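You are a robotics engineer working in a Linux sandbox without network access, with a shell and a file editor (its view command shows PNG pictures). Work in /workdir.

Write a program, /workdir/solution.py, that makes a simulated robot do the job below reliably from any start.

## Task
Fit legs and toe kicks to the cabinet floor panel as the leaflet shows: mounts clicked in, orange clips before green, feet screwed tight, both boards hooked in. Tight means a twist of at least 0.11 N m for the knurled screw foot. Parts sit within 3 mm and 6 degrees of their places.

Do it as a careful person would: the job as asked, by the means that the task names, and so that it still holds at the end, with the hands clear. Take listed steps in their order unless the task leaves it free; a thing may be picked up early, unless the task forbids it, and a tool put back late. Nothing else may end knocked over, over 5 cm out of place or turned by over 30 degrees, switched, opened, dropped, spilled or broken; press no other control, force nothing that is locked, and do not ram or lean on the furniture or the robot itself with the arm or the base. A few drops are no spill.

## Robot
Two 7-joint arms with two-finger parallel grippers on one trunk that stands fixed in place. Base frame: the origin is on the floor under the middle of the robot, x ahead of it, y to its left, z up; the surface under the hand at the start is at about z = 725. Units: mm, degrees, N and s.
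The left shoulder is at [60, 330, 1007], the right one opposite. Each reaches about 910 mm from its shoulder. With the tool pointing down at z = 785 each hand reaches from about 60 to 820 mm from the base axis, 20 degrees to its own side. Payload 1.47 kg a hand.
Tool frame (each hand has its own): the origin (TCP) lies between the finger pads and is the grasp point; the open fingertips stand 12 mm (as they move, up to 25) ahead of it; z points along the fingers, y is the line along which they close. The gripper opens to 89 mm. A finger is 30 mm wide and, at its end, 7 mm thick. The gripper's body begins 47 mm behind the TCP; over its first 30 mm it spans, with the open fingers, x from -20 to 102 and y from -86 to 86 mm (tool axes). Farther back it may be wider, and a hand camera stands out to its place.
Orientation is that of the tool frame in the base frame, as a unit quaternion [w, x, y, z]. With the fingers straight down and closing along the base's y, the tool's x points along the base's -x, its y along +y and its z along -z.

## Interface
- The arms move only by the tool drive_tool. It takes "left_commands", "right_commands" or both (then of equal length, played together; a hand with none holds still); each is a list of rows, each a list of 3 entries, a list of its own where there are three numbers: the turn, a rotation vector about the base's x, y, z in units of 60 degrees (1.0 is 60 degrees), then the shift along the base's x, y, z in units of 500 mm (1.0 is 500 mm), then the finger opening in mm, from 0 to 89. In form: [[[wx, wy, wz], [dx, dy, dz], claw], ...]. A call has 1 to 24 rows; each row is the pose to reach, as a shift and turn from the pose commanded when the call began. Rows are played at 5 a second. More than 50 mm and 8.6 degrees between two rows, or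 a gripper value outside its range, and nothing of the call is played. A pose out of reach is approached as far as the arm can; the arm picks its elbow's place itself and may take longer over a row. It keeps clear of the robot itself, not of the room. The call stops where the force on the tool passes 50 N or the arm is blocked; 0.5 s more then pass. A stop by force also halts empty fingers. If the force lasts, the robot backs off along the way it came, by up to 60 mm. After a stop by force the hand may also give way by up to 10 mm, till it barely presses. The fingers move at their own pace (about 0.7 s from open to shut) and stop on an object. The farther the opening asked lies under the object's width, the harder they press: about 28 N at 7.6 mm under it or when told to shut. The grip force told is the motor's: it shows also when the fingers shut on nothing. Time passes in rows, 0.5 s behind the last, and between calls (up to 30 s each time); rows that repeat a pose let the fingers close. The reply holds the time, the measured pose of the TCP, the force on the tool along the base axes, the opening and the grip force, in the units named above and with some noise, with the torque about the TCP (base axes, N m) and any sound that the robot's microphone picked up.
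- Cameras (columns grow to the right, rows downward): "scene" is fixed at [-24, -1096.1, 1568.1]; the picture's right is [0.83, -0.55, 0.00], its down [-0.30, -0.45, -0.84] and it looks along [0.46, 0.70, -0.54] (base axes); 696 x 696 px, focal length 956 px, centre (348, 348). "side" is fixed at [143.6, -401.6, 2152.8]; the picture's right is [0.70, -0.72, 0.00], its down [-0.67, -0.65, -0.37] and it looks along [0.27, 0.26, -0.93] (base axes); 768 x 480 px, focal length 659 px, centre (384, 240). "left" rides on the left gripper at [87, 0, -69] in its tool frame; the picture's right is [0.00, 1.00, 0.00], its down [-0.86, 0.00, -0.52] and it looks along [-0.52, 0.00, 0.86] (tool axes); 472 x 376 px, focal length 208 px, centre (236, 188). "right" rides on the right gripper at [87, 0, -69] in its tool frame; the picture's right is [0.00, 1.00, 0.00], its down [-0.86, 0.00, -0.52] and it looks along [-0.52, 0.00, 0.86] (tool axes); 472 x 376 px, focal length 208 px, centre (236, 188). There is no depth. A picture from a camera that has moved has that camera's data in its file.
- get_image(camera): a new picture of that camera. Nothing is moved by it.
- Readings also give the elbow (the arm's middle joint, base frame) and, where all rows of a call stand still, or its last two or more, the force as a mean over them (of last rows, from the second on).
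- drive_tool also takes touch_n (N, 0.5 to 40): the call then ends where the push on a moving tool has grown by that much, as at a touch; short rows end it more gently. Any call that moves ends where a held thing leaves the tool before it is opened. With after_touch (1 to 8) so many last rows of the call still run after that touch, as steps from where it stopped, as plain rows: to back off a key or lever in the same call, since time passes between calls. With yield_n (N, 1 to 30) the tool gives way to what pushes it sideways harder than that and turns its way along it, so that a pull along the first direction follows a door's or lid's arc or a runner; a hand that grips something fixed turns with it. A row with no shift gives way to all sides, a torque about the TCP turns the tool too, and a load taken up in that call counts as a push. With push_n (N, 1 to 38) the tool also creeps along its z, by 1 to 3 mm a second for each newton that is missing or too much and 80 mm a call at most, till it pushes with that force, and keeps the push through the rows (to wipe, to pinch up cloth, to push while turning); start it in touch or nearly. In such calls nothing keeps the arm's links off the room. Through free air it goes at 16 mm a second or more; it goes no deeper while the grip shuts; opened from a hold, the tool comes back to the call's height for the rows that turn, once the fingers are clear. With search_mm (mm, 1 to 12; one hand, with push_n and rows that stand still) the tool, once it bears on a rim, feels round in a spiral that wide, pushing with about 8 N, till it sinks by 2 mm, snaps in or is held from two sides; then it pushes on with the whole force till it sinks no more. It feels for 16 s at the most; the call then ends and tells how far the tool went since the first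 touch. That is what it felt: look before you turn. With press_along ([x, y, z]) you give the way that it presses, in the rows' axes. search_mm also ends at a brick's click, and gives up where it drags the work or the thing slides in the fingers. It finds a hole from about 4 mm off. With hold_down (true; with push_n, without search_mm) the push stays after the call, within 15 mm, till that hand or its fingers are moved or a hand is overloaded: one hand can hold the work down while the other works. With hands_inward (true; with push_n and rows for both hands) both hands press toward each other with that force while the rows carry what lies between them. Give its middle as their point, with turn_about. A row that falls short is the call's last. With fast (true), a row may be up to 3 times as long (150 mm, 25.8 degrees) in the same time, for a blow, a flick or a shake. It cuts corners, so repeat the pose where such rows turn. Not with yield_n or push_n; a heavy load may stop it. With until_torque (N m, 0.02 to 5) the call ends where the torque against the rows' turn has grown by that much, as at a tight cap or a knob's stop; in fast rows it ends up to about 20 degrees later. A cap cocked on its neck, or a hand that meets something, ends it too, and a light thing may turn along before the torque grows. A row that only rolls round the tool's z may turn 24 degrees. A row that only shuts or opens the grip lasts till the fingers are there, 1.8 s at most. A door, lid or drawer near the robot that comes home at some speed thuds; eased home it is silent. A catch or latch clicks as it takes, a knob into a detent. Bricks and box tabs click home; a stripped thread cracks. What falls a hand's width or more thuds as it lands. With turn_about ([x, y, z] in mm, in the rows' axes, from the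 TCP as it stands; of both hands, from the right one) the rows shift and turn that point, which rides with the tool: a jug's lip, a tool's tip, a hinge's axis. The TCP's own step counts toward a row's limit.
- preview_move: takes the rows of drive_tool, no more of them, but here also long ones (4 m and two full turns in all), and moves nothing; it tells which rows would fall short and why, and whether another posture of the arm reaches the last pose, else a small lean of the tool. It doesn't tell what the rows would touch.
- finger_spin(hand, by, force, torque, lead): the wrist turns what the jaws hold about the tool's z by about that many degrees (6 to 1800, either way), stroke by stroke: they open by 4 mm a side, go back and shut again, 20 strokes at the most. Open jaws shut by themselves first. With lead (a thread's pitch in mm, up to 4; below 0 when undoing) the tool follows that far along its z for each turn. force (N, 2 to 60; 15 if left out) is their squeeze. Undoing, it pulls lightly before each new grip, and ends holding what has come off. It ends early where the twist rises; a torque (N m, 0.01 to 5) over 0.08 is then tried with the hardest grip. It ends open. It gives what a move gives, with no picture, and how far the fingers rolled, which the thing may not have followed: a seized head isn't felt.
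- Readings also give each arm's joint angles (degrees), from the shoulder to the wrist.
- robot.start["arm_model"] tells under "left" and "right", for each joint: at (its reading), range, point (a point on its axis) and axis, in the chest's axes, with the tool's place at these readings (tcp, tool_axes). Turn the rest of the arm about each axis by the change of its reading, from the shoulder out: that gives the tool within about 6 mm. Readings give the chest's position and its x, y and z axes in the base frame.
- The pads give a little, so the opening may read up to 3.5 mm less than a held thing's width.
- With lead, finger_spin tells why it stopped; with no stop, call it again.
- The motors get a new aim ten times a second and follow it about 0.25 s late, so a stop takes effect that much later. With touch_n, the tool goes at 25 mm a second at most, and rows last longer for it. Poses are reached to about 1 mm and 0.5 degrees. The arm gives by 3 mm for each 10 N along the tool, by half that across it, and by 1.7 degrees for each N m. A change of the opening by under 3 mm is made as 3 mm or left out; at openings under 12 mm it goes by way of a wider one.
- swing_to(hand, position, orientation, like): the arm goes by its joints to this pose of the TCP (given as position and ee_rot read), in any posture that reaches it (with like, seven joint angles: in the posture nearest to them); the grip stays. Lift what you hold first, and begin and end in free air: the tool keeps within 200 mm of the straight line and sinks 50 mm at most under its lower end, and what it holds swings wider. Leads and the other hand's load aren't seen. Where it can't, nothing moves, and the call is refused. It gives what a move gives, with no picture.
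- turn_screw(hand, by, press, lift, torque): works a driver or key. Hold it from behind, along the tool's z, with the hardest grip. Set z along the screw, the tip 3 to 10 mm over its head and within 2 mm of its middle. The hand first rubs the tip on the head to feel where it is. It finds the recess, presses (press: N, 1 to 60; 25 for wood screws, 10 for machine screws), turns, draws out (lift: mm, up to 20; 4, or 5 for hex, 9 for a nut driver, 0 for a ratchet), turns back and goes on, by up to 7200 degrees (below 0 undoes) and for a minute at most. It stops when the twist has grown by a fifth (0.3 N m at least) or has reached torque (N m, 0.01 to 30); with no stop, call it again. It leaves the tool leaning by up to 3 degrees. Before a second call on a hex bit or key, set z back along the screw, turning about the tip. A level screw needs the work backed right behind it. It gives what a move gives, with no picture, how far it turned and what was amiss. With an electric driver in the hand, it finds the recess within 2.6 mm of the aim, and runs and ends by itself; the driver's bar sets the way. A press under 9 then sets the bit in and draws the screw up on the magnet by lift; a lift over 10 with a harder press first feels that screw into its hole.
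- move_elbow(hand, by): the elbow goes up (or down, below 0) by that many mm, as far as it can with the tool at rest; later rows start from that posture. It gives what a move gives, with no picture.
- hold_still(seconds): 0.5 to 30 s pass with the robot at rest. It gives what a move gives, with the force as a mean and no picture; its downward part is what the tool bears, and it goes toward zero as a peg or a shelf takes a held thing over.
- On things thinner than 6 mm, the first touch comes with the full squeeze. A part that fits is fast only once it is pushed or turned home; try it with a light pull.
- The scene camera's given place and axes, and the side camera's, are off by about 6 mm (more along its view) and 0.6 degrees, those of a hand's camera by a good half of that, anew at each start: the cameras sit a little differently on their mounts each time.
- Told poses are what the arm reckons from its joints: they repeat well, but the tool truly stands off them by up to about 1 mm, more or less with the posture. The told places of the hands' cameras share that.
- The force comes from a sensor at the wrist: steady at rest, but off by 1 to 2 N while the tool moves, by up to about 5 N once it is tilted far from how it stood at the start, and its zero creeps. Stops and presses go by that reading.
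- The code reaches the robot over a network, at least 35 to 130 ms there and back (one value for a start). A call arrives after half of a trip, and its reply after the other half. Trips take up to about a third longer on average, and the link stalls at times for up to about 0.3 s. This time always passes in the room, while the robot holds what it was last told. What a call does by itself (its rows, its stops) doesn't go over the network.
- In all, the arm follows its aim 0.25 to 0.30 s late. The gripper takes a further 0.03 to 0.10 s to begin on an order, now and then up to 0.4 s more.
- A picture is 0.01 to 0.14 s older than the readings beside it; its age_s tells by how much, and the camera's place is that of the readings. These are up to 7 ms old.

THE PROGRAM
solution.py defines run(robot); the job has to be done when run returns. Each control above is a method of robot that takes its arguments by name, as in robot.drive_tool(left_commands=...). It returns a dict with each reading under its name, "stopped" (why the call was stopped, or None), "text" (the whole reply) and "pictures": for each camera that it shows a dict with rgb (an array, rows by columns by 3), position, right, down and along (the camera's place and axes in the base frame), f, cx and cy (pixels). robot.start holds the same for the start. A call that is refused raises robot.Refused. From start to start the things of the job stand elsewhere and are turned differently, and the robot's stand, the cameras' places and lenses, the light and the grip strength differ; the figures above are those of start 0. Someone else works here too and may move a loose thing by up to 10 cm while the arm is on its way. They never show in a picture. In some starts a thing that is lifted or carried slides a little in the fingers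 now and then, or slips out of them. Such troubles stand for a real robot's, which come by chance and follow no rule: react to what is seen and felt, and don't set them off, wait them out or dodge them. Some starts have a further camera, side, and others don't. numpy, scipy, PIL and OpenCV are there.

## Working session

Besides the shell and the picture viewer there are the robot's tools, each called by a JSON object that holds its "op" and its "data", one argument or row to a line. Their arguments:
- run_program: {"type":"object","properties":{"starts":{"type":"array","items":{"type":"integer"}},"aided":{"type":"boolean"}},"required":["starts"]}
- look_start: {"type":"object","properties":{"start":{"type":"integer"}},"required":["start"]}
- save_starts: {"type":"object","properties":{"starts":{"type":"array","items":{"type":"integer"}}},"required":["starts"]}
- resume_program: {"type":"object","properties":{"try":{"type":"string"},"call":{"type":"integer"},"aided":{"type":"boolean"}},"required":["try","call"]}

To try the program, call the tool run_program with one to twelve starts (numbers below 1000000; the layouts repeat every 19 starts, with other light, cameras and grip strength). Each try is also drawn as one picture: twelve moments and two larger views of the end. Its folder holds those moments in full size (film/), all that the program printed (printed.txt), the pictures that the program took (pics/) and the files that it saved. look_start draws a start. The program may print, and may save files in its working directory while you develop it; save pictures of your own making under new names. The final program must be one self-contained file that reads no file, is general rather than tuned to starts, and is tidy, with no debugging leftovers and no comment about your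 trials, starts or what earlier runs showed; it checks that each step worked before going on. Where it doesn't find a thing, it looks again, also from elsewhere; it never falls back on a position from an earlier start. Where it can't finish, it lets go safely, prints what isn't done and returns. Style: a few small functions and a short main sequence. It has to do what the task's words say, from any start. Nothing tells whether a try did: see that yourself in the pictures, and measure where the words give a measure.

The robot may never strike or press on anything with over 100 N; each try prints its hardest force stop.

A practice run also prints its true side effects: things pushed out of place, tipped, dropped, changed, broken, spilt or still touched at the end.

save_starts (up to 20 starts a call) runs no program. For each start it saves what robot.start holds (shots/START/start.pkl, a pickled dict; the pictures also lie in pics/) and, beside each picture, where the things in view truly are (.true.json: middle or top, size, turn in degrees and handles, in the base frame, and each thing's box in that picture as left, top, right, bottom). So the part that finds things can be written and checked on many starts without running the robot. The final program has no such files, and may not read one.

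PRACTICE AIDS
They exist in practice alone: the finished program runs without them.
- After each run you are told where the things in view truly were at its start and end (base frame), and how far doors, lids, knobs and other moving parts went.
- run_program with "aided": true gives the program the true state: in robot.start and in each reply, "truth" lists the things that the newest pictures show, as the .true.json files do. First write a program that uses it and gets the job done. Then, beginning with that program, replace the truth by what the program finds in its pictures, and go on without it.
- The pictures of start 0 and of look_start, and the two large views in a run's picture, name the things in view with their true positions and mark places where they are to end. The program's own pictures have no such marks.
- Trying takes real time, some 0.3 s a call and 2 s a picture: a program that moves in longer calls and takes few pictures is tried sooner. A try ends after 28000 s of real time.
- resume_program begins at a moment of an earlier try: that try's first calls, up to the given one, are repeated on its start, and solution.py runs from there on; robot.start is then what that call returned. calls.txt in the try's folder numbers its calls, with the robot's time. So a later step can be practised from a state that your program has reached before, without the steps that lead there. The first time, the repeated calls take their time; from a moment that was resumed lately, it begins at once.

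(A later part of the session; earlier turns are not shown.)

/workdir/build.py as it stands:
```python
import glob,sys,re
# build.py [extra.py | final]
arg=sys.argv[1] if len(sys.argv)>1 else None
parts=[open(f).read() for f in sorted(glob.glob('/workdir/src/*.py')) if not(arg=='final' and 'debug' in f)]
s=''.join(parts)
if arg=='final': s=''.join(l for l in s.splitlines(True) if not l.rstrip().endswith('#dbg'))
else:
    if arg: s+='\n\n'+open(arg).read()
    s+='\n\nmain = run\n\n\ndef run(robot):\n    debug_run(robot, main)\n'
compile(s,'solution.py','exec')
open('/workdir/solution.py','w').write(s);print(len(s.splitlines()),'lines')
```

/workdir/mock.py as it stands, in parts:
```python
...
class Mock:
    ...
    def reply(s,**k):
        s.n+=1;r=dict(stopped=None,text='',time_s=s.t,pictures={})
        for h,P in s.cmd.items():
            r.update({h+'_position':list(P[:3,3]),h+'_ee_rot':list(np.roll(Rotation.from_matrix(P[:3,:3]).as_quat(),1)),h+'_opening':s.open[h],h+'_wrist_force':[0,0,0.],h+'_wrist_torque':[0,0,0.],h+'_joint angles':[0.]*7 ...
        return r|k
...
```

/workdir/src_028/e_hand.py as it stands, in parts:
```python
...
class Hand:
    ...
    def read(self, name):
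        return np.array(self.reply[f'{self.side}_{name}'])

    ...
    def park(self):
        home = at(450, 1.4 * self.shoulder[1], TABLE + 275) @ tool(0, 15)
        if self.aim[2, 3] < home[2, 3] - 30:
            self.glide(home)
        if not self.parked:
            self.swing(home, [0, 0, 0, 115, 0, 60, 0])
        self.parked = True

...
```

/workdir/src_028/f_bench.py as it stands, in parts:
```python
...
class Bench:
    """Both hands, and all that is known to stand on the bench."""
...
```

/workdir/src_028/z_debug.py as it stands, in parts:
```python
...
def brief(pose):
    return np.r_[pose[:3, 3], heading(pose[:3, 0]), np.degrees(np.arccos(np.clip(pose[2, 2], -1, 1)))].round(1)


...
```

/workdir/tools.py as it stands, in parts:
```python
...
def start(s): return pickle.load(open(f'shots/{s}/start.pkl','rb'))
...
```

View /tmp/a.jpg

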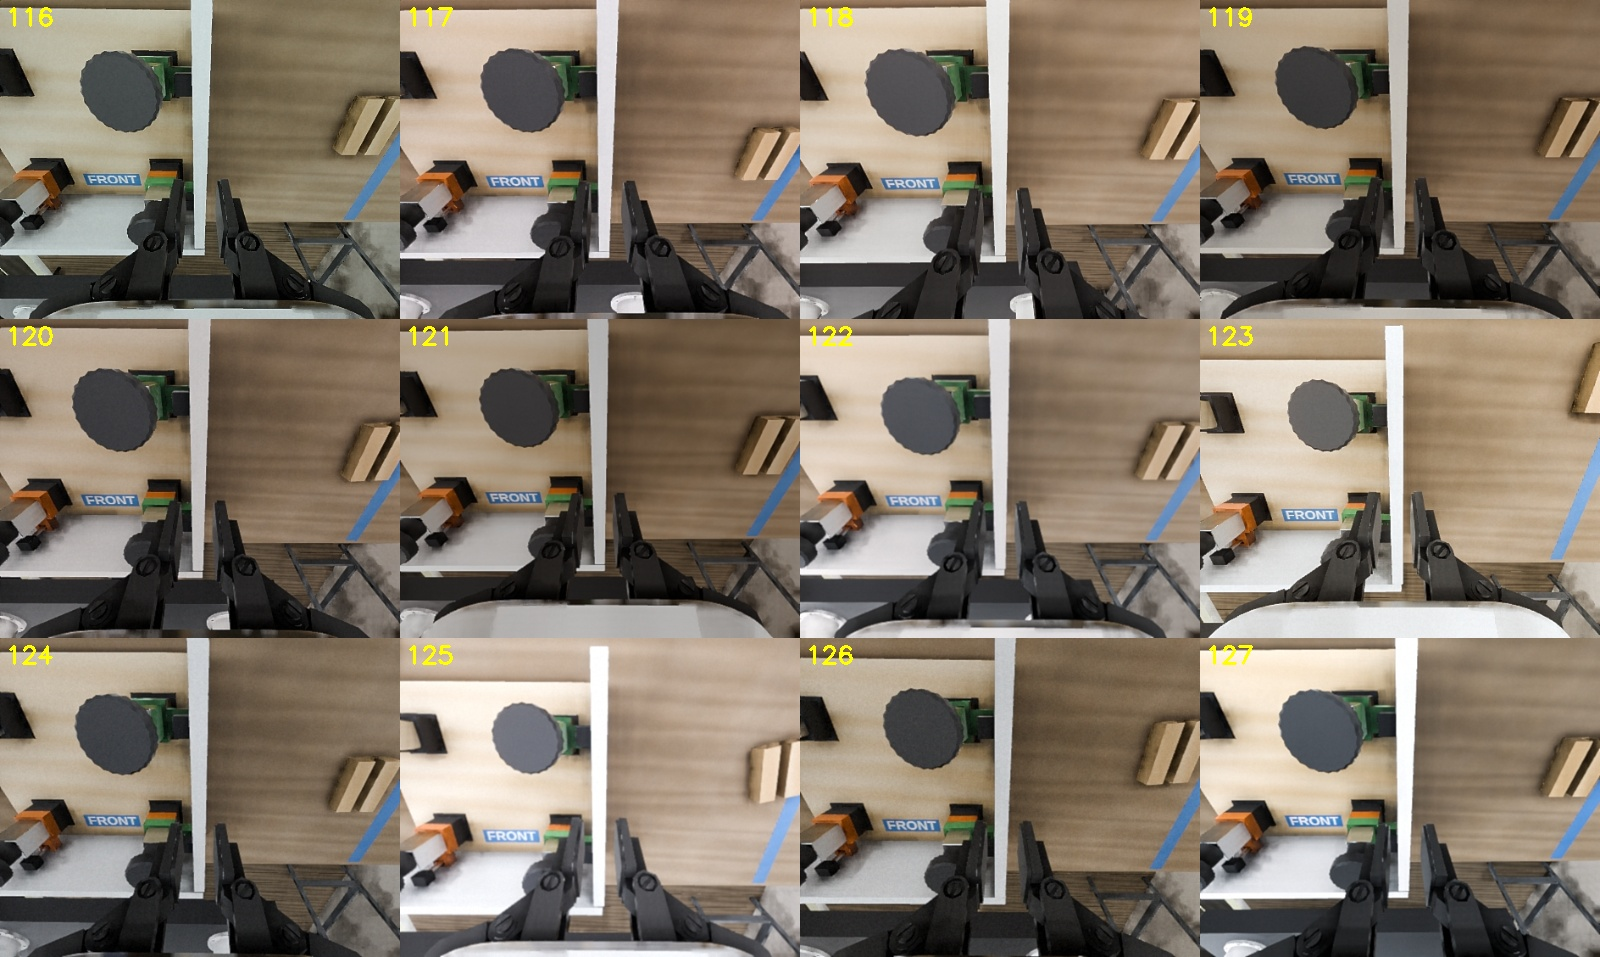

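View /tmp/b.jpg

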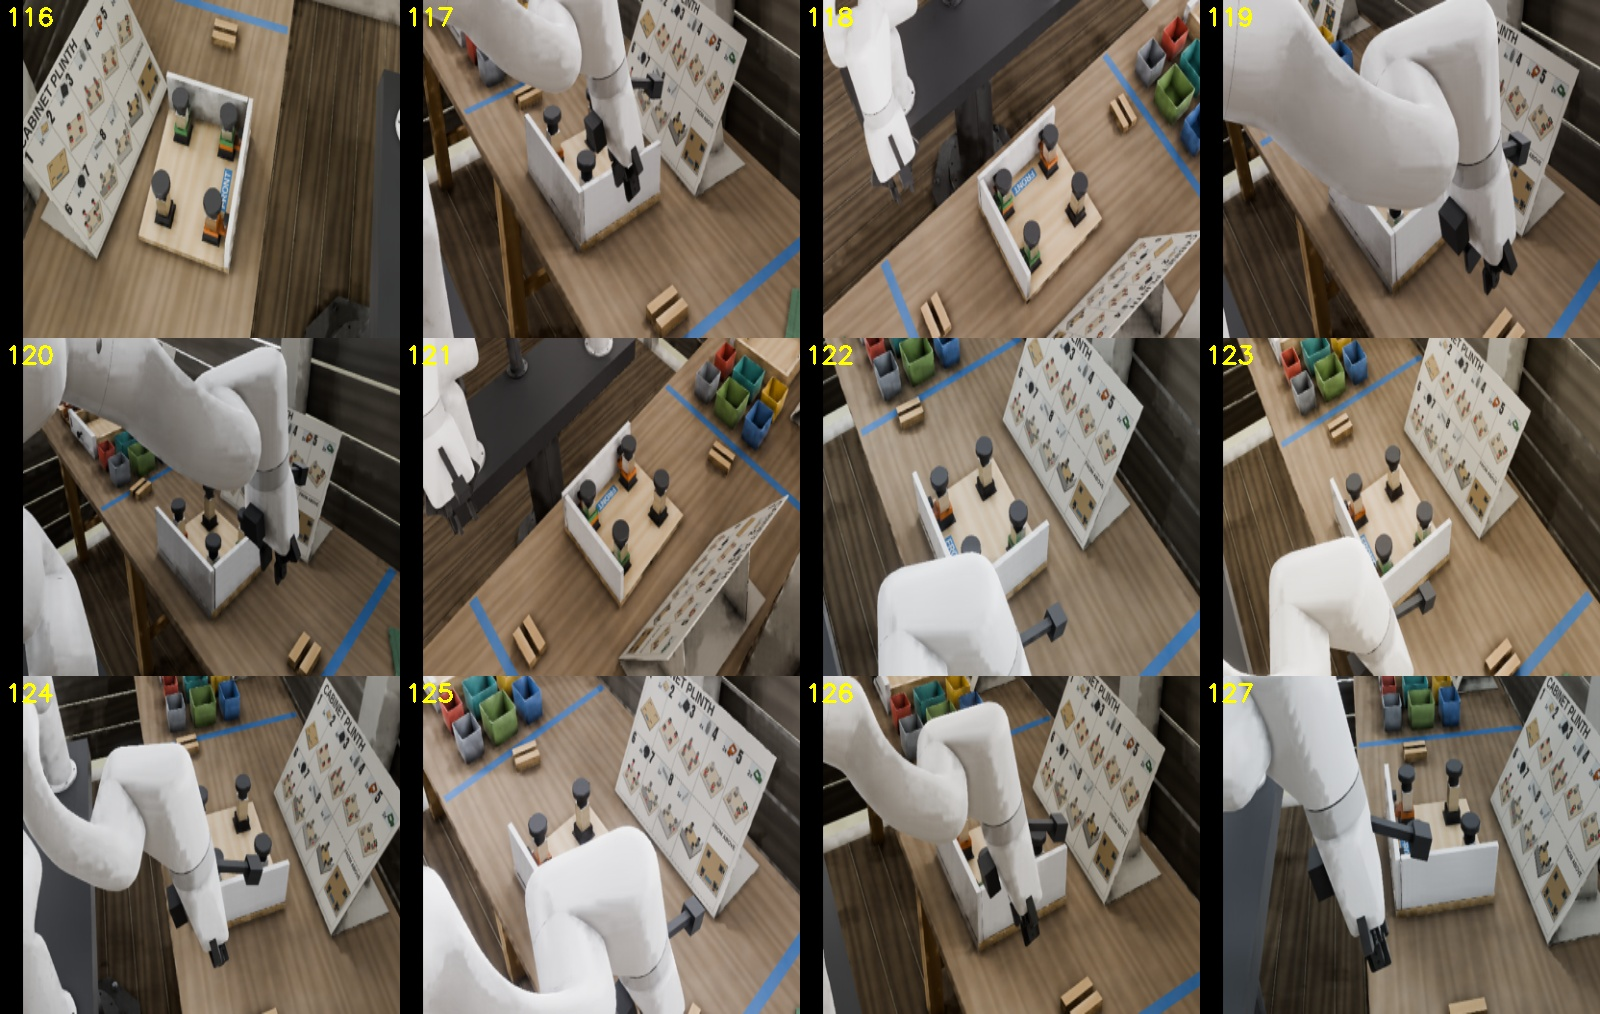

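{"op": "run_program", "data": {
  "starts": [128,129,130,131,132,133,134,135,136,137,138,139]
}}

```text
start 128: the program ran to its end; ended at 1629 s after 940 calls; force stops 0; side effects: none; picture: runs/029_start128/film.png
truly, at the start (base frame, mm): square cabinet leg middle [458.0, 179.0, 772.0], turned -86.0 degrees; square cabinet leg middle [724.0, 206.0, 772.0], turned -24.0 degrees; square cabinet leg middle [768.0, 70.0, 772.0], turned -173.0 degrees; square cabinet leg middle [804.0, 198.0, 772.0], turned -72.0 degrees; orange kick clip middle [703.0, -558.0, 732.0], turned 127.0 degrees; orange kick clip middle [811.0, -421.0, 732.0], turned 102.0 degrees; green kick clip middle [756.0, -305.0, 732.0], turned -100.0 degrees; green kick clip middle [670.0, -304.0, 732.0], turned -101.0 degrees; long toe kick middle [555.0, 355.0, 775.0], turned 175.0 degrees; short toe kick middle [599.0, -475.0, 779.0], turned -2.0 degrees; black leg mount middle [422.0, 101.0, 740.0], turned 117.0 degrees; knurled screw foot middle [483.0, -318.0, 743.0], turned -121.0 degrees; black leg mount middle [460.0, 284.0, 740.0], turned 180.0 degrees; knurled screw foot middle [488.0, -406.0, 743.0], turned -20.0 degrees; black leg mount middle [515.0, 103.0, 740.0], turned -119.0 degrees; knurled screw foot middle [680.0, -399.0, 743.0], turned 153.0 degrees
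truly, at the end (base frame, mm): square cabinet leg middle [661.0, -190.0, 793.0], turned 179.0 degrees; square cabinet leg middle [521.0, -190.0, 793.0], turned -90.0 degrees; square cabinet leg middle [661.0, -10.0, 793.0], turned 179.0 degrees; square cabinet leg middle [521.0, -10.0, 793.0], turned -90.0 degrees; orange kick clip middle [509.0, -10.0, 774.0], turned -90.0 degrees; orange kick clip middle [509.0, -190.0, 774.0], turned -90.0 degrees; green kick clip middle [521.0, -202.0, 788.0], turned -1.0 degrees; green kick clip middle [661.0, -202.0, 774.0], turned 0.0 degrees; long toe kick middle [477.0, -100.0, 793.0], turned -90.0 degrees; short toe kick middle [599.0, -235.0, 793.0], turned 0.0 degrees; black leg mount middle [521.0, -190.0, 752.0], turned 90.0 degrees; knurled screw foot middle [521.0, -10.0, 839.0], turned -85.0 degrees; black leg mount middle [521.0, -10.0, 752.0], turned 90.0 degrees; knurled screw foot middle [521.0, -190.0, 839.0], turned -74.0 degrees; black leg mount middle [661.0, -190.0, 752.0], turned -180.0 degrees; knurled screw foot middle [661.0, -190.0, 839.0], turned 129.0 degrees

start 129: the program ran to its end; ended at 1602 s after 946 calls; force stops 0; side effects: none; picture: runs/029_start129/film.png
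truly, at the start (base frame, mm): square cabinet leg middle [568.0, 127.0, 772.0], turned -59.0 degrees; square cabinet leg middle [773.0, 23.0, 772.0], turned -128.0 degrees; square cabinet leg middle [637.0, 106.0, 772.0], turned -79.0 degrees; square cabinet leg middle [736.0, 203.0, 772.0], turned -129.0 degrees; orange kick clip middle [645.0, -304.0, 732.0], turned -118.0 degrees; orange kick clip middle [627.0, -400.0, 732.0], turned -100.0 degrees; green kick clip middle [767.0, -214.0, 732.0], turned 170.0 degrees; green kick clip middle [769.0, -395.0, 732.0], turned 107.0 degrees; long toe kick middle [682.0, 279.0, 779.0], turned -180.0 degrees; short toe kick middle [754.0, -481.0, 775.0], turned 171.0 degrees; black leg mount middle [448.0, 104.0, 740.0], turned -161.0 degrees; knurled screw foot middle [474.0, -315.0, 743.0], turned 74.0 degrees; black leg mount middle [473.0, 252.0, 740.0], turned -78.0 degrees; knurled screw foot middle [464.0, -403.0, 743.0], turned -13.0 degrees; black leg mount middle [733.0, 95.0, 740.0], turned 90.0 degrees; knurled screw foot middle [546.0, -335.0, 743.0], turned -95.0 degrees
truly, at the end (base frame, mm): square cabinet leg middle [660.0, -190.0, 793.0], turned -91.0 degrees; square cabinet leg middle [520.0, -10.0, 793.0], turned -90.0 degrees; square cabinet leg middle [520.0, -190.0, 793.0], turned -91.0 degrees; square cabinet leg middle [661.0, -10.0, 793.0], turned -90.0 degrees; orange kick clip middle [508.0, -10.0, 774.0], turned -90.0 degrees; orange kick clip middle [508.0, -190.0, 774.0], turned -91.0 degrees; green kick clip middle [660.0, -203.0, 774.0], turned -1.0 degrees; green kick clip middle [520.0, -202.0, 788.0], turned -1.0 degrees; long toe kick middle [476.0, -100.0, 793.0], turned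 -90.0 degrees; short toe kick middle [596.0, -235.0, 793.0], turned 0.0 degrees; black leg mount middle [660.0, -190.0, 752.0], turned 90.0 degrees; knurled screw foot middle [520.0, -10.0, 839.0], turned 111.0 degrees; black leg mount middle [660.0, -10.0, 752.0], turned -90.0 degrees; knurled screw foot middle [660.0, -190.0, 839.0], turned 28.0 degrees; black leg mount middle [520.0, -190.0, 752.0], turned 0.0 degrees; knurled screw foot middle [661.0, -10.0, 839.0], turned -59.0 degrees

start 130: the program ran to its end; ended at 1583 s after 930 calls; force stops 0; side effects: none; picture: runs/029_start130/film.png
truly, at the start (base frame, mm): square cabinet leg middle [426.0, -157.0, 772.0], turned -143.0 degrees; square cabinet leg middle [839.0, 244.0, 772.0], turned 158.0 degrees; square cabinet leg middle [656.0, 339.0, 772.0], turned -129.0 degrees; square cabinet leg middle [549.0, 363.0, 772.0], turned -2.0 degrees; orange kick clip middle [644.0, -314.0, 732.0], turned -90.0 degrees; orange kick clip middle [452.0, -307.0, 732.0], turned -155.0 degrees; green kick clip middle [738.0, -315.0, 732.0], turned -90.0 degrees; green kick clip middle [758.0, -201.0, 732.0], turned 177.0 degrees; long toe kick middle [566.0, 272.0, 779.0], turned -179.0 degrees; short toe kick middle [739.0, -478.0, 775.0], turned -106.0 degrees; black leg mount middle [664.0, 153.0, 740.0], turned -25.0 degrees; knurled screw foot middle [640.0, -394.0, 743.0], turned 17.0 degrees; black leg mount middle [467.0, 155.0, 740.0], turned 19.0 degrees; knurled screw foot middle [481.0, -417.0, 743.0], turned 100.0 degrees; black leg mount middle [569.0, 124.0, 740.0], turned -180.0 degrees; knurled screw foot middle [534.0, -296.0, 743.0], turned -162.0 degrees
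truly, at the end (base frame, mm): square cabinet leg middle [662.0, -190.0, 793.0], turned 179.0 degrees; square cabinet leg middle [522.0, -10.0, 793.0], turned 180.0 degrees; square cabinet leg middle [662.0, -10.0, 793.0], turned -91.0 degrees; square cabinet leg middle [522.0, -190.0, 793.0], turned 180.0 degrees; orange kick clip middle [509.0, -10.0, 774.0], turned -90.0 degrees; orange kick clip middle [509.0, -190.0, 774.0], turned -90.0 degrees; green kick clip middle [662.0, -202.0, 774.0], turned 0.0 degrees; green kick clip middle [522.0, -202.0, 788.0], turned 0.0 degrees; long toe kick middle [477.0, -98.0, 793.0], turned -90.0 degrees; short toe kick middle [599.0, -234.0, 793.0], turned 0.0 degrees; black leg mount middle [522.0, -10.0, 752.0], turned 0.0 degrees; knurled screw foot middle [662.0, -190.0, 839.0], turned -6.0 degrees; black leg mount middle [662.0, -190.0, 752.0], turned 0.0 degrees; knurled screw foot middle [522.0, -10.0, 839.0], turned 165.0 degrees; black leg mount middle [662.0, -10.0, 752.0], turned -180.0 degrees; knurled screw foot middle [522.0, -190.0, 839.0], turned -96.0 degrees

start 131: the program ran to its end; ended at 1600 s after 896 calls; force stops 0; side effects: none; picture: runs/029_start131/film.png
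truly, at the start (base frame, mm): square cabinet leg middle [583.0, 171.0, 772.0], turned 27.0 degrees; square cabinet leg middle [732.0, 240.0, 772.0], turned 157.0 degrees; square cabinet leg middle [765.0, 142.0, 772.0], turned 86.0 degrees; square cabinet leg middle [763.0, 341.0, 772.0], turned -104.0 degrees; orange kick clip middle [680.0, -415.0, 732.0], turned -92.0 degrees; orange kick clip middle [649.0, -256.0, 732.0], turned -67.0 degrees; green kick clip middle [750.0, -251.0, 732.0], turned -113.0 degrees; green kick clip middle [790.0, -427.0, 732.0], turned -148.0 degrees; long toe kick middle [547.0, 415.0, 775.0], turned 175.0 degrees; short toe kick middle [583.0, -523.0, 775.0], turned -8.0 degrees; black leg mount middle [447.0, 163.0, 740.0], turned 20.0 degrees; knurled screw foot middle [420.0, -259.0, 743.0], turned -84.0 degrees; black leg mount middle [447.0, 242.0, 740.0], turned -172.0 degrees; knurled screw foot middle [445.0, -394.0, 743.0], turned -24.0 degrees; black leg mount middle [680.0, 153.0, 740.0], turned 154.0 degrees; knurled screw foot middle [546.0, -313.0, 743.0], turned -91.0 degrees
truly, at the end (base frame, mm): square cabinet leg middle [662.0, -140.0, 793.0], turned -1.0 degrees; square cabinet leg middle [521.0, -140.0, 793.0], turned 90.0 degrees; square cabinet leg middle [522.0, 40.0, 793.0], turned 90.0 degrees; square cabinet leg middle [662.0, 40.0, 793.0], turned -90.0 degrees; orange kick clip middle [510.0, 40.0, 774.0], turned -90.0 degrees; orange kick clip middle [509.0, -140.0, 774.0], turned -90.0 degrees; green kick clip middle [662.0, -152.0, 774.0], turned -1.0 degrees; green kick clip middle [521.0, -152.0, 788.0], turned 0.0 degrees; long toe kick middle [477.0, -49.0, 793.0], turned -90.0 degrees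; short toe kick middle [599.0, -183.0, 793.0], turned 0.0 degrees; black leg mount middle [662.0, -140.0, 752.0], turned 0.0 degrees; knurled screw foot middle [522.0, 40.0, 839.0], turned -49.0 degrees; black leg mount middle [662.0, 40.0, 752.0], turned 180.0 degrees; knurled screw foot middle [662.0, -140.0, 839.0], turned 10.0 degrees; black leg mount middle [522.0, 40.0, 752.0], turned 180.0 degrees; knurled screw foot middle [521.0, -140.0, 839.0], turned -56.0 degrees

start 132: the program ran to its end; ended at 1651 s after 1006 calls; force stops 0; side effects: none; picture: runs/029_start132/film.png
truly, at the start (base frame, mm): square cabinet leg middle [714.0, 192.0, 772.0], turned 145.0 degrees; square cabinet leg middle [468.0, 109.0, 772.0], turned 116.0 degrees; square cabinet leg middle [683.0, 332.0, 772.0], turned -171.0 degrees; square cabinet leg middle [779.0, 278.0, 772.0], turned -30.0 degrees; orange kick clip middle [569.0, -610.0, 732.0], turned 48.0 degrees; orange kick clip middle [693.0, -414.0, 732.0], turned 122.0 degrees; green kick clip middle [716.0, -309.0, 732.0], turned -1.0 degrees; green kick clip middle [876.0, -399.0, 732.0], turned 53.0 degrees; long toe kick middle [577.0, 272.0, 779.0], turned -179.0 degrees; short toe kick middle [598.0, -480.0, 779.0], turned 1.0 degrees; black leg mount middle [416.0, -44.0, 740.0], turned -164.0 degrees; knurled screw foot middle [428.0, -303.0, 743.0], turned -177.0 degrees; black leg mount middle [433.0, 193.0, 740.0], turned -88.0 degrees; knurled screw foot middle [461.0, -400.0, 743.0], turned 122.0 degrees; black leg mount middle [639.0, 172.0, 740.0], turned -18.0 degrees; knurled screw foot middle [500.0, -295.0, 743.0], turned -87.0 degrees
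truly, at the end (base frame, mm): square cabinet leg middle [520.0, -190.0, 793.0], turned 90.0 degrees; square cabinet leg middle [660.0, -190.0, 793.0], turned 89.0 degrees; square cabinet leg middle [520.0, -10.0, 793.0], turned -90.0 degrees; square cabinet leg middle [660.0, -10.0, 793.0], turned 0.0 degrees; orange kick clip middle [508.0, -10.0, 774.0], turned -90.0 degrees; orange kick clip middle [508.0, -190.0, 774.0], turned -90.0 degrees; green kick clip middle [660.0, -202.0, 774.0], turned -1.0 degrees; green kick clip middle [520.0, -202.0, 788.0], turned 0.0 degrees; long toe kick middle [476.0, -99.0, 793.0], turned -90.0 degrees; short toe kick middle [598.0, -234.0, 793.0], turned 0.0 degrees; black leg mount middle [660.0, -190.0, 752.0], turned -180.0 degrees; knurled screw foot middle [520.0, -10.0, 839.0], turned -141.0 degrees; black leg mount middle [520.0, -10.0, 752.0], turned -90.0 degrees; knurled screw foot middle [660.0, -190.0, 839.0], turned 157.0 degrees; black leg mount middle [660.0, -10.0, 752.0], turned 0.0 degrees; knurled screw foot middle [520.0, -190.0, 839.0], turned 9.0 degrees

start 133: the program ran to its end; ended at 1667 s after 968 calls; force stops 0; side effects: none; picture: runs/029_start133/film.png
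truly, at the start (base frame, mm): square cabinet leg middle [727.0, 229.0, 772.0], turned 150.0 degrees; square cabinet leg middle [503.0, 386.0, 772.0], turned -172.0 degrees; square cabinet leg middle [711.0, 158.0, 772.0], turned 152.0 degrees; square cabinet leg middle [565.0, 416.0, 772.0], turned 135.0 degrees; orange kick clip middle [440.0, -322.0, 732.0], turned -39.0 degrees; orange kick clip middle [762.0, -151.0, 732.0], turned 0.0 degrees; green kick clip middle [662.0, -524.0, 732.0], turned -114.0 degrees; green kick clip middle [825.0, -358.0, 732.0], turned -117.0 degrees; long toe kick middle [582.0, 324.0, 779.0], turned 179.0 degrees; short toe kick middle [639.0, -416.0, 779.0], turned -1.0 degrees; black leg mount middle [468.0, 143.0, 740.0], turned -180.0 degrees; knurled screw foot middle [434.0, -450.0, 743.0], turned -24.0 degrees; black leg mount middle [443.0, 253.0, 740.0], turned 177.0 degrees; knurled screw foot middle [560.0, -500.0, 743.0], turned 175.0 degrees; black leg mount middle [539.0, 152.0, 740.0], turned -90.0 degrees; knurled screw foot middle [665.0, -268.0, 743.0], turned -106.0 degrees
truly, at the end (base frame, mm): square cabinet leg middle [661.0, -140.0, 793.0], turned 90.0 degrees; square cabinet leg middle [661.0, 40.0, 793.0], turned -90.0 degrees; square cabinet leg middle [520.0, -140.0, 793.0], turned 90.0 degrees; square cabinet leg middle [521.0, 40.0, 793.0], turned 90.0 degrees; orange kick clip middle [508.0, 40.0, 774.0], turned -90.0 degrees; orange kick clip middle [508.0, -140.0, 774.0], turned -90.0 degrees; green kick clip middle [661.0, -152.0, 774.0], turned 0.0 degrees; green kick clip middle [521.0, -152.0, 788.0], turned 0.0 degrees; long toe kick middle [477.0, -50.0, 793.0], turned -90.0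 degrees; short toe kick middle [597.0, -185.0, 793.0], turned 0.0 degrees; black leg mount middle [521.0, -140.0, 752.0], turned -180.0 degrees; knurled screw foot middle [521.0, 40.0, 839.0], turned 42.0 degrees; black leg mount middle [660.0, 40.0, 752.0], turned -90.0 degrees; knurled screw foot middle [661.0, -140.0, 839.0], turned -89.0 degrees; black leg mount middle [661.0, -140.0, 752.0], turned -90.0 degrees; knurled screw foot middle [661.0, 40.0, 839.0], turned -71.0 degrees
Looking again, as a mount has been moved.

start 134: the program ran to its end; ended at 1558 s after 910 calls; force stops 0; side effects: none; picture: runs/029_start134/film.png
truly, at the start (base frame, mm): square cabinet leg middle [717.0, 46.0, 772.0], turned -131.0 degrees; square cabinet leg middle [678.0, 206.0, 772.0], turned -11.0 degrees; square cabinet leg middle [851.0, 129.0, 772.0], turned 54.0 degrees; square cabinet leg middle [760.0, -113.0, 772.0], turned -42.0 degrees; orange kick clip middle [585.0, -365.0, 732.0], turned -99.0 degrees; orange kick clip middle [591.0, -632.0, 732.0], turned 167.0 degrees; green kick clip middle [731.0, -438.0, 732.0], turned 100.0 degrees; green kick clip middle [579.0, -447.0, 732.0], turned 77.0 degrees; long toe kick middle [559.0, 137.0, 775.0], turned -5.0 degrees; short toe kick middle [610.0, -514.0, 779.0], turned -1.0 degrees; black leg mount middle [499.0, 63.0, 740.0], turned -90.0 degrees; knurled screw foot middle [480.0, -376.0, 743.0], turned 58.0 degrees; black leg mount middle [612.0, 58.0, 740.0], turned -97.0 degrees; knurled screw foot middle [433.0, -480.0, 743.0], turned 107.0 degrees; black leg mount middle [469.0, 288.0, 740.0], turned -23.0 degrees; knurled screw foot middle [416.0, -156.0, 743.0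], turned -76.0 degrees
truly, at the end (base frame, mm): square cabinet leg middle [520.0, -240.0, 793.0], turned 180.0 degrees; square cabinet leg middle [661.0, -240.0, 793.0], turned -90.0 degrees; square cabinet leg middle [520.0, -60.0, 793.0], turned 89.0 degrees; square cabinet leg middle [661.0, -59.0, 793.0], turned -91.0 degrees; orange kick clip middle [508.0, -60.0, 774.0], turned -90.0 degrees; orange kick clip middle [509.0, -239.0, 774.0], turned -90.0 degrees; green kick clip middle [661.0, -252.0, 774.0], turned 0.0 degrees; green kick clip middle [521.0, -252.0, 788.0], turned 0.0 degrees; long toe kick middle [476.0, -150.0, 793.0], turned -90.0 degrees; short toe kick middle [598.0, -285.0, 793.0], turned 0.0 degrees; black leg mount middle [661.0, -60.0, 752.0], turned 180.0 degrees; knurled screw foot middle [661.0, -59.0, 839.0], turned 93.0 degrees; black leg mount middle [521.0, -240.0, 752.0], turned 180.0 degrees; knurled screw foot middle [661.0, -240.0, 839.0], turned 113.0 degrees; black leg mount middle [661.0, -240.0, 752.0], turned -90.0 degrees; knurled screw foot middle [520.0, -60.0, 839.0], turned -40.0 degrees

start 135: the program ran to its end; ended at 1712 s after 1008 calls; force stops 0; side effects: none; picture: runs/029_start135/film.png
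truly, at the start (base frame, mm): square cabinet leg middle [599.0, 143.0, 772.0], turned 141.0 degrees; square cabinet leg middle [906.0, 211.0, 772.0], turned 147.0 degrees; square cabinet leg middle [853.0, 243.0, 772.0], turned 4.0 degrees; square cabinet leg middle [899.0, 360.0, 772.0], turned 74.0 degrees; orange kick clip middle [777.0, -345.0, 732.0], turned -126.0 degrees; orange kick clip middle [536.0, -338.0, 732.0], turned -84.0 degrees; green kick clip middle [612.0, -256.0, 732.0], turned -16.0 degrees; green kick clip middle [893.0, -341.0, 732.0], turned 78.0 degrees; long toe kick middle [692.0, 326.0, 779.0], turned 177.0 degrees; short toe kick middle [705.0, -421.0, 779.0], turned 0.0 degrees; black leg mount middle [757.0, 208.0, 740.0], turned 171.0 degrees; knurled screw foot middle [499.0, -213.0, 743.0], turned 124.0 degrees; black leg mount middle [521.0, 204.0, 740.0], turned -48.0 degrees; knurled screw foot middle [601.0, -530.0, 743.0], turned -97.0 degrees; black leg mount middle [512.0, 1.0, 740.0], turned -12.0 degrees; knurled screw foot middle [655.0, -344.0, 743.0], turned -22.0 degrees
truly, at the end (base frame, mm): square cabinet leg middle [761.0, -140.0, 793.0], turned 90.0 degrees; square cabinet leg middle [622.0, 40.0, 793.0], turned 180.0 degrees; square cabinet leg middle [621.0, -140.0, 793.0], turned 0.0 degrees; square cabinet leg middle [762.0, 40.0, 793.0], turned 88.0 degrees; orange kick clip middle [609.0, -140.0, 774.0], turned -90.0 degrees; orange kick clip middle [609.0, 40.0, 774.0], turned -90.0 degrees; green kick clip middle [761.0, -153.0, 774.0], turned -1.0 degrees; green kick clip middle [621.0, -153.0, 788.0], turned 0.0 degrees; long toe kick middle [577.0, -49.0, 793.0], turned -90.0 degrees;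 short toe kick middle [699.0, -184.0, 793.0], turned 0.0 degrees; black leg mount middle [762.0, 40.0, 752.0], turned 180.0 degrees; knurled screw foot middle [762.0, 40.0, 839.0], turned 159.0 degrees; black leg mount middle [761.0, -140.0, 752.0], turned -90.0 degrees; knurled screw foot middle [622.0, 40.0, 839.0], turned -31.0 degrees; black leg mount middle [621.0, -140.0, 752.0], turned -90.0 degrees; knurled screw foot middle [621.0, -140.0, 839.0], turned -17.0 degrees

start 136: the program ran to its end; ended at 1581 s after 927 calls; force stops 0; side effects: none; picture: runs/029_start136/film.png
truly, at the start (base frame, mm): square cabinet leg middle [762.0, -63.0, 772.0], turned 85.0 degrees; square cabinet leg middle [441.0, 221.0, 772.0], turned 91.0 degrees; square cabinet leg middle [887.0, 194.0, 772.0], turned 159.0 degrees; square cabinet leg middle [733.0, 201.0, 772.0], turned -20.0 degrees; orange kick clip middle [688.0, -300.0, 732.0], turned -73.0 degrees; orange kick clip middle [779.0, -396.0, 732.0], turned -105.0 degrees; green kick clip middle [678.0, -383.0, 732.0], turned 48.0 degrees; green kick clip middle [525.0, -622.0, 732.0], turned 61.0 degrees; long toe kick middle [584.0, 283.0, 779.0], turned -178.0 degrees; short toe kick middle [557.0, -481.0, 779.0], turned 1.0 degrees; black leg mount middle [515.0, 110.0, 740.0], turned -30.0 degrees; knurled screw foot middle [390.0, -265.0, 743.0], turned 53.0 degrees; black leg mount middle [521.0, 368.0, 740.0], turned -73.0 degrees; knurled screw foot middle [456.0, -390.0, 743.0], turned 117.0 degrees; black leg mount middle [658.0, 118.0, 740.0], turned 2.0 degrees; knurled screw foot middle [568.0, -305.0, 743.0], turned -158.0 degrees
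truly, at the end (base frame, mm): square cabinet leg middle [660.0, -10.0, 793.0], turned 90.0 degrees; square cabinet leg middle [660.0, -190.0, 793.0], turned 0.0 degrees; square cabinet leg middle [520.0, -10.0, 793.0], turned 179.0 degrees; square cabinet leg middle [520.0, -190.0, 793.0], turned -90.0 degrees; orange kick clip middle [508.0, -10.0, 774.0], turned -90.0 degrees; orange kick clip middle [508.0, -190.0, 774.0], turned -90.0 degrees; green kick clip middle [520.0, -202.0, 788.0], turned 0.0 degrees; green kick clip middle [660.0, -202.0, 774.0], turned 0.0 degrees; long toe kick middle [476.0, -99.0, 793.0], turned -90.0 degrees; short toe kick middle [598.0, -235.0, 793.0], turned 0.0 degrees; black leg mount middle [660.0, -190.0, 752.0], turned -90.0 degrees; knurled screw foot middle [660.0, -190.0, 839.0], turned 58.0 degrees; black leg mount middle [520.0, -10.0, 752.0], turned -180.0 degrees; knurled screw foot middle [520.0, -10.0, 839.0], turned 152.0 degrees; black leg mount middle [660.0, -10.0, 752.0], turned 0.0 degrees; knurled screw foot middle [660.0, -10.0, 839.0], turned -125.0 degrees

start 137: the program ran to its end; ended at 2017 s after 1222 calls; force stops 0; side effects: none; picture: runs/029_start137/film.png
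truly, at the start (base frame, mm): square cabinet leg middle [541.0, 117.0, 772.0], turned -51.0 degrees; square cabinet leg middle [692.0, 100.0, 772.0], turned 124.0 degrees; square cabinet leg middle [771.0, -54.0, 772.0], turned 110.0 degrees; square cabinet leg middle [748.0, 153.0, 772.0], turned -80.0 degrees; orange kick clip middle [574.0, -325.0, 732.0], turned 176.0 degrees; orange kick clip middle [762.0, -240.0, 732.0], turned 4.0 degrees; green kick clip middle [731.0, -480.0, 732.0], turned -170.0 degrees; green kick clip middle [823.0, -431.0, 732.0], turned -27.0 degrees; long toe kick middle [562.0, 330.0, 775.0], turned -167.0 degrees; short toe kick middle [480.0, -553.0, 775.0], turned 165.0 degrees; black leg mount middle [455.0, 114.0, 740.0], turned -142.0 degrees; knurled screw foot middle [480.0, -316.0, 743.0], turned -31.0 degrees; black leg mount middle [474.0, 210.0, 740.0], turned 46.0 degrees; knurled screw foot middle [399.0, -444.0, 743.0], turned 146.0 degrees; black leg mount middle [650.0, 180.0, 740.0], turned -178.0 degrees; knurled screw foot middle [723.0, -346.0, 743.0], turned 95.0 degrees
truly, at the end (base frame, mm): square cabinet leg middle [643.0, -179.0, 793.0], turned -86.0 degrees; square cabinet leg middle [629.0, 0.0, 793.0], turned -176.0 degrees; square cabinet leg middle [490.0, -9.0, 793.0], turned -177.0 degrees; square cabinet leg middle [503.0, -189.0, 793.0], turned -176.0 degrees; orange kick clip middle [478.0, -10.0, 774.0], turned -86.0 degrees; orange kick clip middle [491.0, -190.0, 774.0], turned -86.0 degrees; green kick clip middle [644.0, -191.0, 774.0], turned 4.0 degrees; green kick clip middle [504.0, -201.0, 788.0], turned 4.0 degrees; long toe kick middle [452.0, -102.0, 793.0], turned -86.0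 degrees; short toe kick middle [582.0, -227.0, 793.0], turned 4.0 degrees; black leg mount middle [503.0, -189.0, 752.0], turned -176.0 degrees; knurled screw foot middle [490.0, -9.0, 839.0], turned 7.0 degrees; black leg mount middle [643.0, -179.0, 752.0], turned 4.0 degrees; knurled screw foot middle [503.0, -189.0, 839.0], turned 125.0 degrees; black leg mount middle [629.0, 1.0, 752.0], turned -86.0 degrees; knurled screw foot middle [629.0, 0.0, 839.0], turned 134.0 degrees
Looking again, as a mount slipped out of the fingers.
Looking again, as a leg slipped out of the fingers.
Looking again, as the panel has been moved.

start 138: the program ran to its end; ended at 10 s after 4 calls; force stops 0; side effects: none; picture: runs/029_start138/film.png
truly, at the start (base frame, mm): square cabinet leg middle [789.0, 147.0, 772.0], turned 54.0 degrees; square cabinet leg middle [449.0, 410.0, 772.0], turned 127.0 degrees; square cabinet leg middle [609.0, 418.0, 772.0], turned 23.0 degrees; square cabinet leg middle [816.0, 223.0, 772.0], turned -34.0 degrees; orange kick clip middle [649.0, -258.0, 732.0], turned 158.0 degrees; orange kick clip middle [550.0, -341.0, 732.0], turned 85.0 degrees; green kick clip middle [742.0, -249.0, 732.0], turned -98.0 degrees; green kick clip middle [690.0, -383.0, 732.0], turned -84.0 degrees; long toe kick middle [590.0, 327.0, 779.0], turned -180.0 degrees; short toe kick middle [594.0, -489.0, 775.0], turned -2.0 degrees; black leg mount middle [440.0, 152.0, 740.0], turned -111.0 degrees; knurled screw foot middle [410.0, -221.0, 743.0], turned -98.0 degrees; black leg mount middle [435.0, 241.0, 740.0], turned -164.0 degrees; knurled screw foot middle [497.0, -412.0, 743.0], turned 83.0 degrees; black leg mount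 middle [554.0, 213.0, 740.0], turned 80.0 degrees; knurled screw foot middle [541.0, -255.0, 743.0], turned -4.0 degrees
truly, at the end (base frame, mm): square cabinet leg middle [789.0, 147.0, 772.0], turned 54.0 degrees; square cabinet leg middle [449.0, 410.0, 772.0], turned 127.0 degrees; square cabinet leg middle [609.0, 418.0, 772.0], turned 23.0 degrees; square cabinet leg middle [816.0, 223.0, 772.0], turned -34.0 degrees; orange kick clip middle [649.0, -258.0, 732.0], turned 158.0 degrees; orange kick clip middle [550.0, -341.0, 732.0], turned 85.0 degrees; green kick clip middle [742.0, -249.0, 732.0], turned -98.0 degrees; green kick clip middle [690.0, -383.0, 732.0], turned -84.0 degrees; long toe kick middle [590.0, 327.0, 779.0], turned -180.0 degrees; short toe kick middle [594.0, -489.0, 775.0], turned -2.0 degrees; black leg mount middle [440.0, 152.0, 740.0], turned -111.0 degrees; knurled screw foot middle [410.0, -221.0, 743.0], turned -98.0 degrees; black leg mount middle [435.0, 241.0, 740.0], turned -164.0 degrees; knurled screw foot middle [497.0, -412.0, 743.0], turned 83.0 degrees; black leg mount middle [554.0, 213.0, 740.0], turned 80.0 degrees; knurled screw foot middle [541.0, -255.0, 743.0], turned -4.0 degrees
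Stopped: the left hand was held up. Not done: mount, mount, mount, mount, leg, leg, leg, leg, orange clip, orange clip, green clip, green clip, foot, foot, foot, foot, long board, short board

start 139: the program ran to its end; ended at 1621 s after 997 calls; force stops 0; side effects: none; picture: runs/029_start139/film.png
truly, at the start (base frame, mm): square cabinet leg middle [717.0, 134.0, 772.0], turned 85.0 degrees; square cabinet leg middle [420.0, -82.0, 772.0], turned -17.0 degrees; square cabinet leg middle [885.0, 192.0, 772.0], turned -43.0 degrees; square cabinet leg middle [788.0, 142.0, 772.0], turned -152.0 degrees; orange kick clip middle [660.0, -398.0, 732.0], turned -144.0 degrees; orange kick clip middle [650.0, -309.0, 732.0], turned -5.0 degrees; green kick clip middle [732.0, -298.0, 732.0], turned -93.0 degrees; green kick clip middle [753.0, -411.0, 732.0], turned 71.0 degrees; long toe kick middle [560.0, 323.0, 779.0], turned -166.0 degrees; short toe kick middle [594.0, -485.0, 779.0], turned 3.0 degrees; black leg mount middle [447.0, 99.0, 740.0], turned -102.0 degrees; knurled screw foot middle [465.0, -332.0, 743.0], turned -90.0 degrees; black leg mount middle [473.0, 177.0, 740.0], turned -4.0 degrees; knurled screw foot middle [653.0, -592.0, 743.0], turned 20.0 degrees; black leg mount middle [540.0, 100.0, 740.0], turned 158.0 degrees; knurled screw foot middle [565.0, -348.0, 743.0], turned -109.0 degrees
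truly, at the end (base frame, mm): square cabinet leg middle [521.0, -190.0, 793.0], turned -1.0 degrees; square cabinet leg middle [661.0, -190.0, 793.0], turned -90.0 degrees; square cabinet leg middle [521.0, -10.0, 793.0], turned 0.0 degrees; square cabinet leg middle [661.0, -10.0, 793.0], turned 180.0 degrees; orange kick clip middle [509.0, -10.0, 774.0], turned -91.0 degrees; orange kick clip middle [509.0, -190.0, 774.0], turned -90.0 degrees; green kick clip middle [521.0, -202.0, 788.0], turned -1.0 degrees; green kick clip middle [661.0, -202.0, 774.0], turned 0.0 degrees; long toe kick middle [477.0, -100.0, 793.0], turned -90.0 degrees; short toe kick middle [598.0, -232.0, 793.0], turned 0.0 degrees; black leg mount middle [521.0, -190.0, 752.0], turned -180.0 degrees; knurled screw foot middle [521.0, -190.0, 839.0], turned -55.0 degrees; black leg mount middle [661.0, -10.0, 752.0], turned 0.0 degrees; knurled screw foot middle [521.0, -10.0, 839.0], turned 86.0 degrees; black leg mount middle [661.0, -190.0, 752.0], turned 90.0 degrees; knurled screw foot middle [661.0, -10.0, 839.0], turned -73.0 degrees
```

```bash
cd /workdir && cat runs/029_start138/calls.txt; ls runs/029_start138/film runs/029_start138/pics; grep -n "" runs/029_start137/printed.txt
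```

```text
1 2.2 s drive_tool
2 3.0 s drive_tool
3 6.8 s swing_to
4 10.1 s swing_to
runs/029_start138/film:
00_0s.png
01_0s.png
02_0s.png
03_7s.png
04_7s.png
05_7s.png
06_7s.png
07_7s.png
08_7s.png
09_10s.png
10_10s.png
11_10s.png

runs/029_start138/pics:
000_left.json
000_left.png
000_right.json
000_right.png
000_scene.json
000_scene.png
000_side.json
000_side.png
1:Looking again, as a mount slipped out of the fingers.
2:Looking again, as a leg slipped out of the fingers.
3:Looking again, as the panel has been moved.
```

{"op": "save_starts", "data": {
  "starts": [138]
}}

```text
shots/138: start.pkl, pics/000_scene.true.json, pics/000_right.true.json, pics/000_left.true.json, pics/000_side.true.json
```

View /workdir/runs/029_start138/film.png

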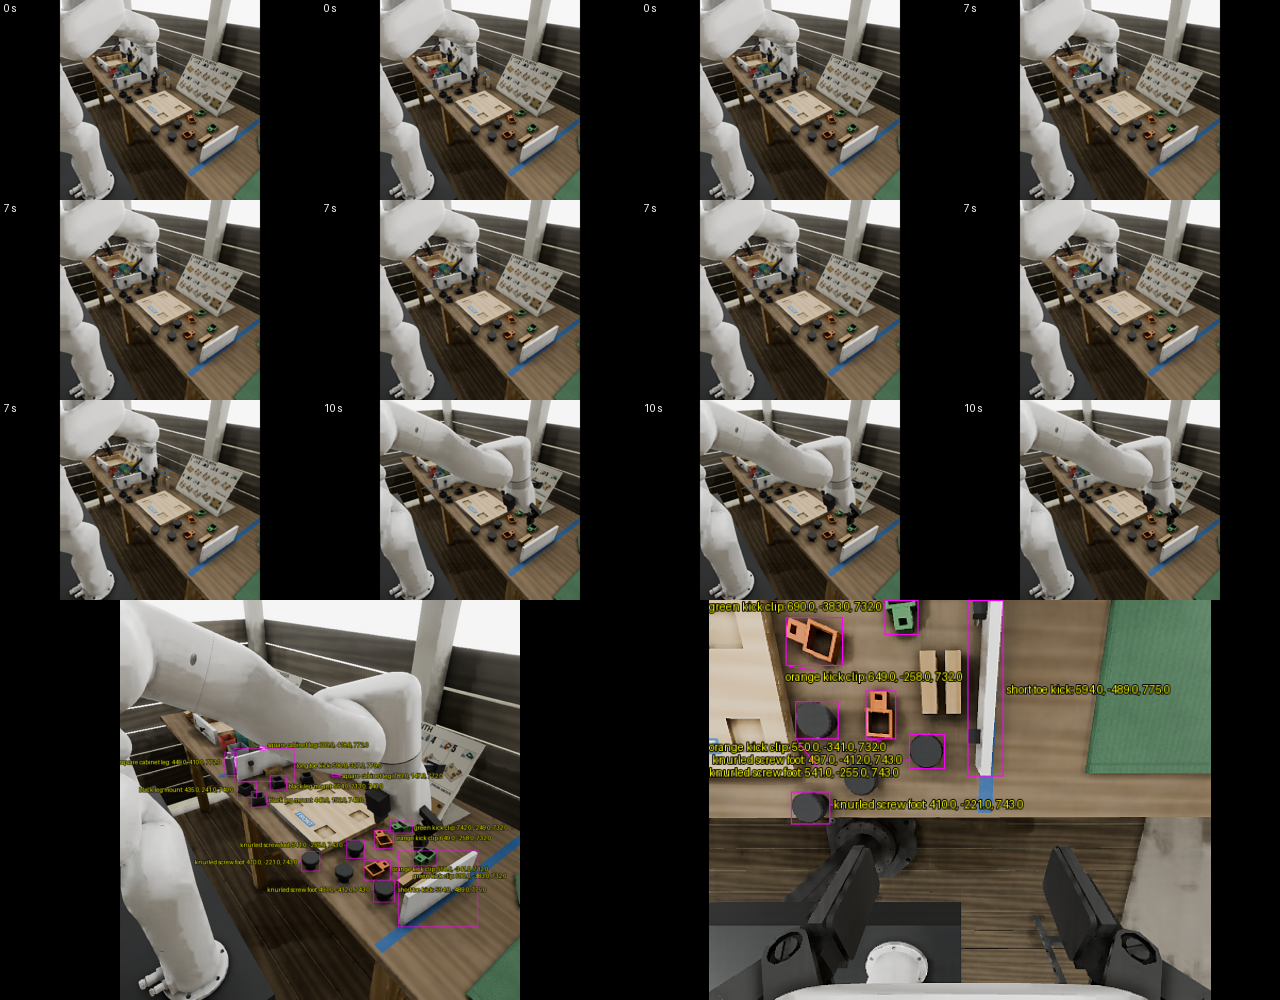

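```bash
cd /workdir && python3 - <<'EOF'
import pickle,glob,numpy as np
s=pickle.load(open('shots/138/start.pkl','rb'));print(s['text'][:900])
Z=[]
for f in glob.glob('shots/*/start.pkl'):
    s=pickle.load(open(f,'rb'));Z.append((round(s['left_position'][2]),round(s['right_position'][2]),f[6:-10]))
print(sorted(Z))
for f in sorted(glob.glob('runs/02[0-9]*/calls.txt')):
    l=open(f).readline()
    if 'drive' in l: print(f,l.strip())
EOF
cat > x5.py <<'EOF'
def run(robot):
    bench = Bench(robot)
    for hand in bench.hands:
        print(hand.side, brief(hand.pose), hand.read('joint angles'))
        try:
            hand.park()
        except Mishap as m:
            print(m, hand.reply['text'][:900])
        print('after', brief(hand.pose), hand.read('joint angles'))
EOF
python3 build.py x5.py
```

```text
time_s: 0.0
left_position: [542.3, 338.1, 969.5]
left_ee_rot: [0.001, -0.001, 1.0, 0.0]
left_wrist_force: [0.0, 0.0, 0.0]
left_wrist_torque: [0.0, 0.0, 0.0]
left_opening: 88.8
left_grip_force: 0.2
left_joint angles: [102.2, -43.6, -83.3, 110.7, -44.1, 79.5, -148.6]
left_elbow: [153.1, 512.1, 1224.0]
right_position: [446.1, -123.2, 999.9]
right_ee_rot: [0.0, 0.0, 1.0, 0.0]
right_wrist_force: [0.0, 0.0, 0.0]
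right_wrist_torque: [0.0, 0.0, 0.0]
right_opening: 88.8
right_grip_force: 0.1
right_joint angles: [41.9, -7.3, -13.1, 119.3, -1.8, 67.9, -150.4]
right_elbow: [77.9, -330.0, 1304.0]
chest position: [-0.1, 0.0, 1007.0]
chest axes: [[1.0, 0.0, 0.0], [0.0, 1.0, 0.0], [0.0, 0.0, 1.0]]
[(970, 1000, '138'), (984, 1052, '10'), (995, 1013, '18'), (997, 1070, '2'), (999, 981, '14'), (1006, 1018, '4'), (1011, 1051, '17'), (1013, 1070, '1'), (1014, 1061, '0'), (1017, 1029, '8'), (1020, 992, '3'), (1032, 989, '5'), (1037, 1005, '6'), (1055, 1073, '16'), (1059, 1066, '13'), (1062, 1022, '9'), (1070, 1014, '7'), (1073, 976, '11'), (1074, 1053, '12'), (1074, 1057, '15')]
runs/029_start131/calls.txt 1 5.5 s drive_tool
runs/029_start138/calls.txt 1 2.2 s drive_tool
1727 lines
```

{"op": "resume_program", "data": {
  "try": "029_start138",
  "call": 0
}}

```text
refused: call: 1 to 4 in that try
```

```bash
cd /workdir && cat > solution.py <<'EOF'
def run(robot):
    print(robot.start['text'][:1200])
EOF
```

```text
(no output)
```

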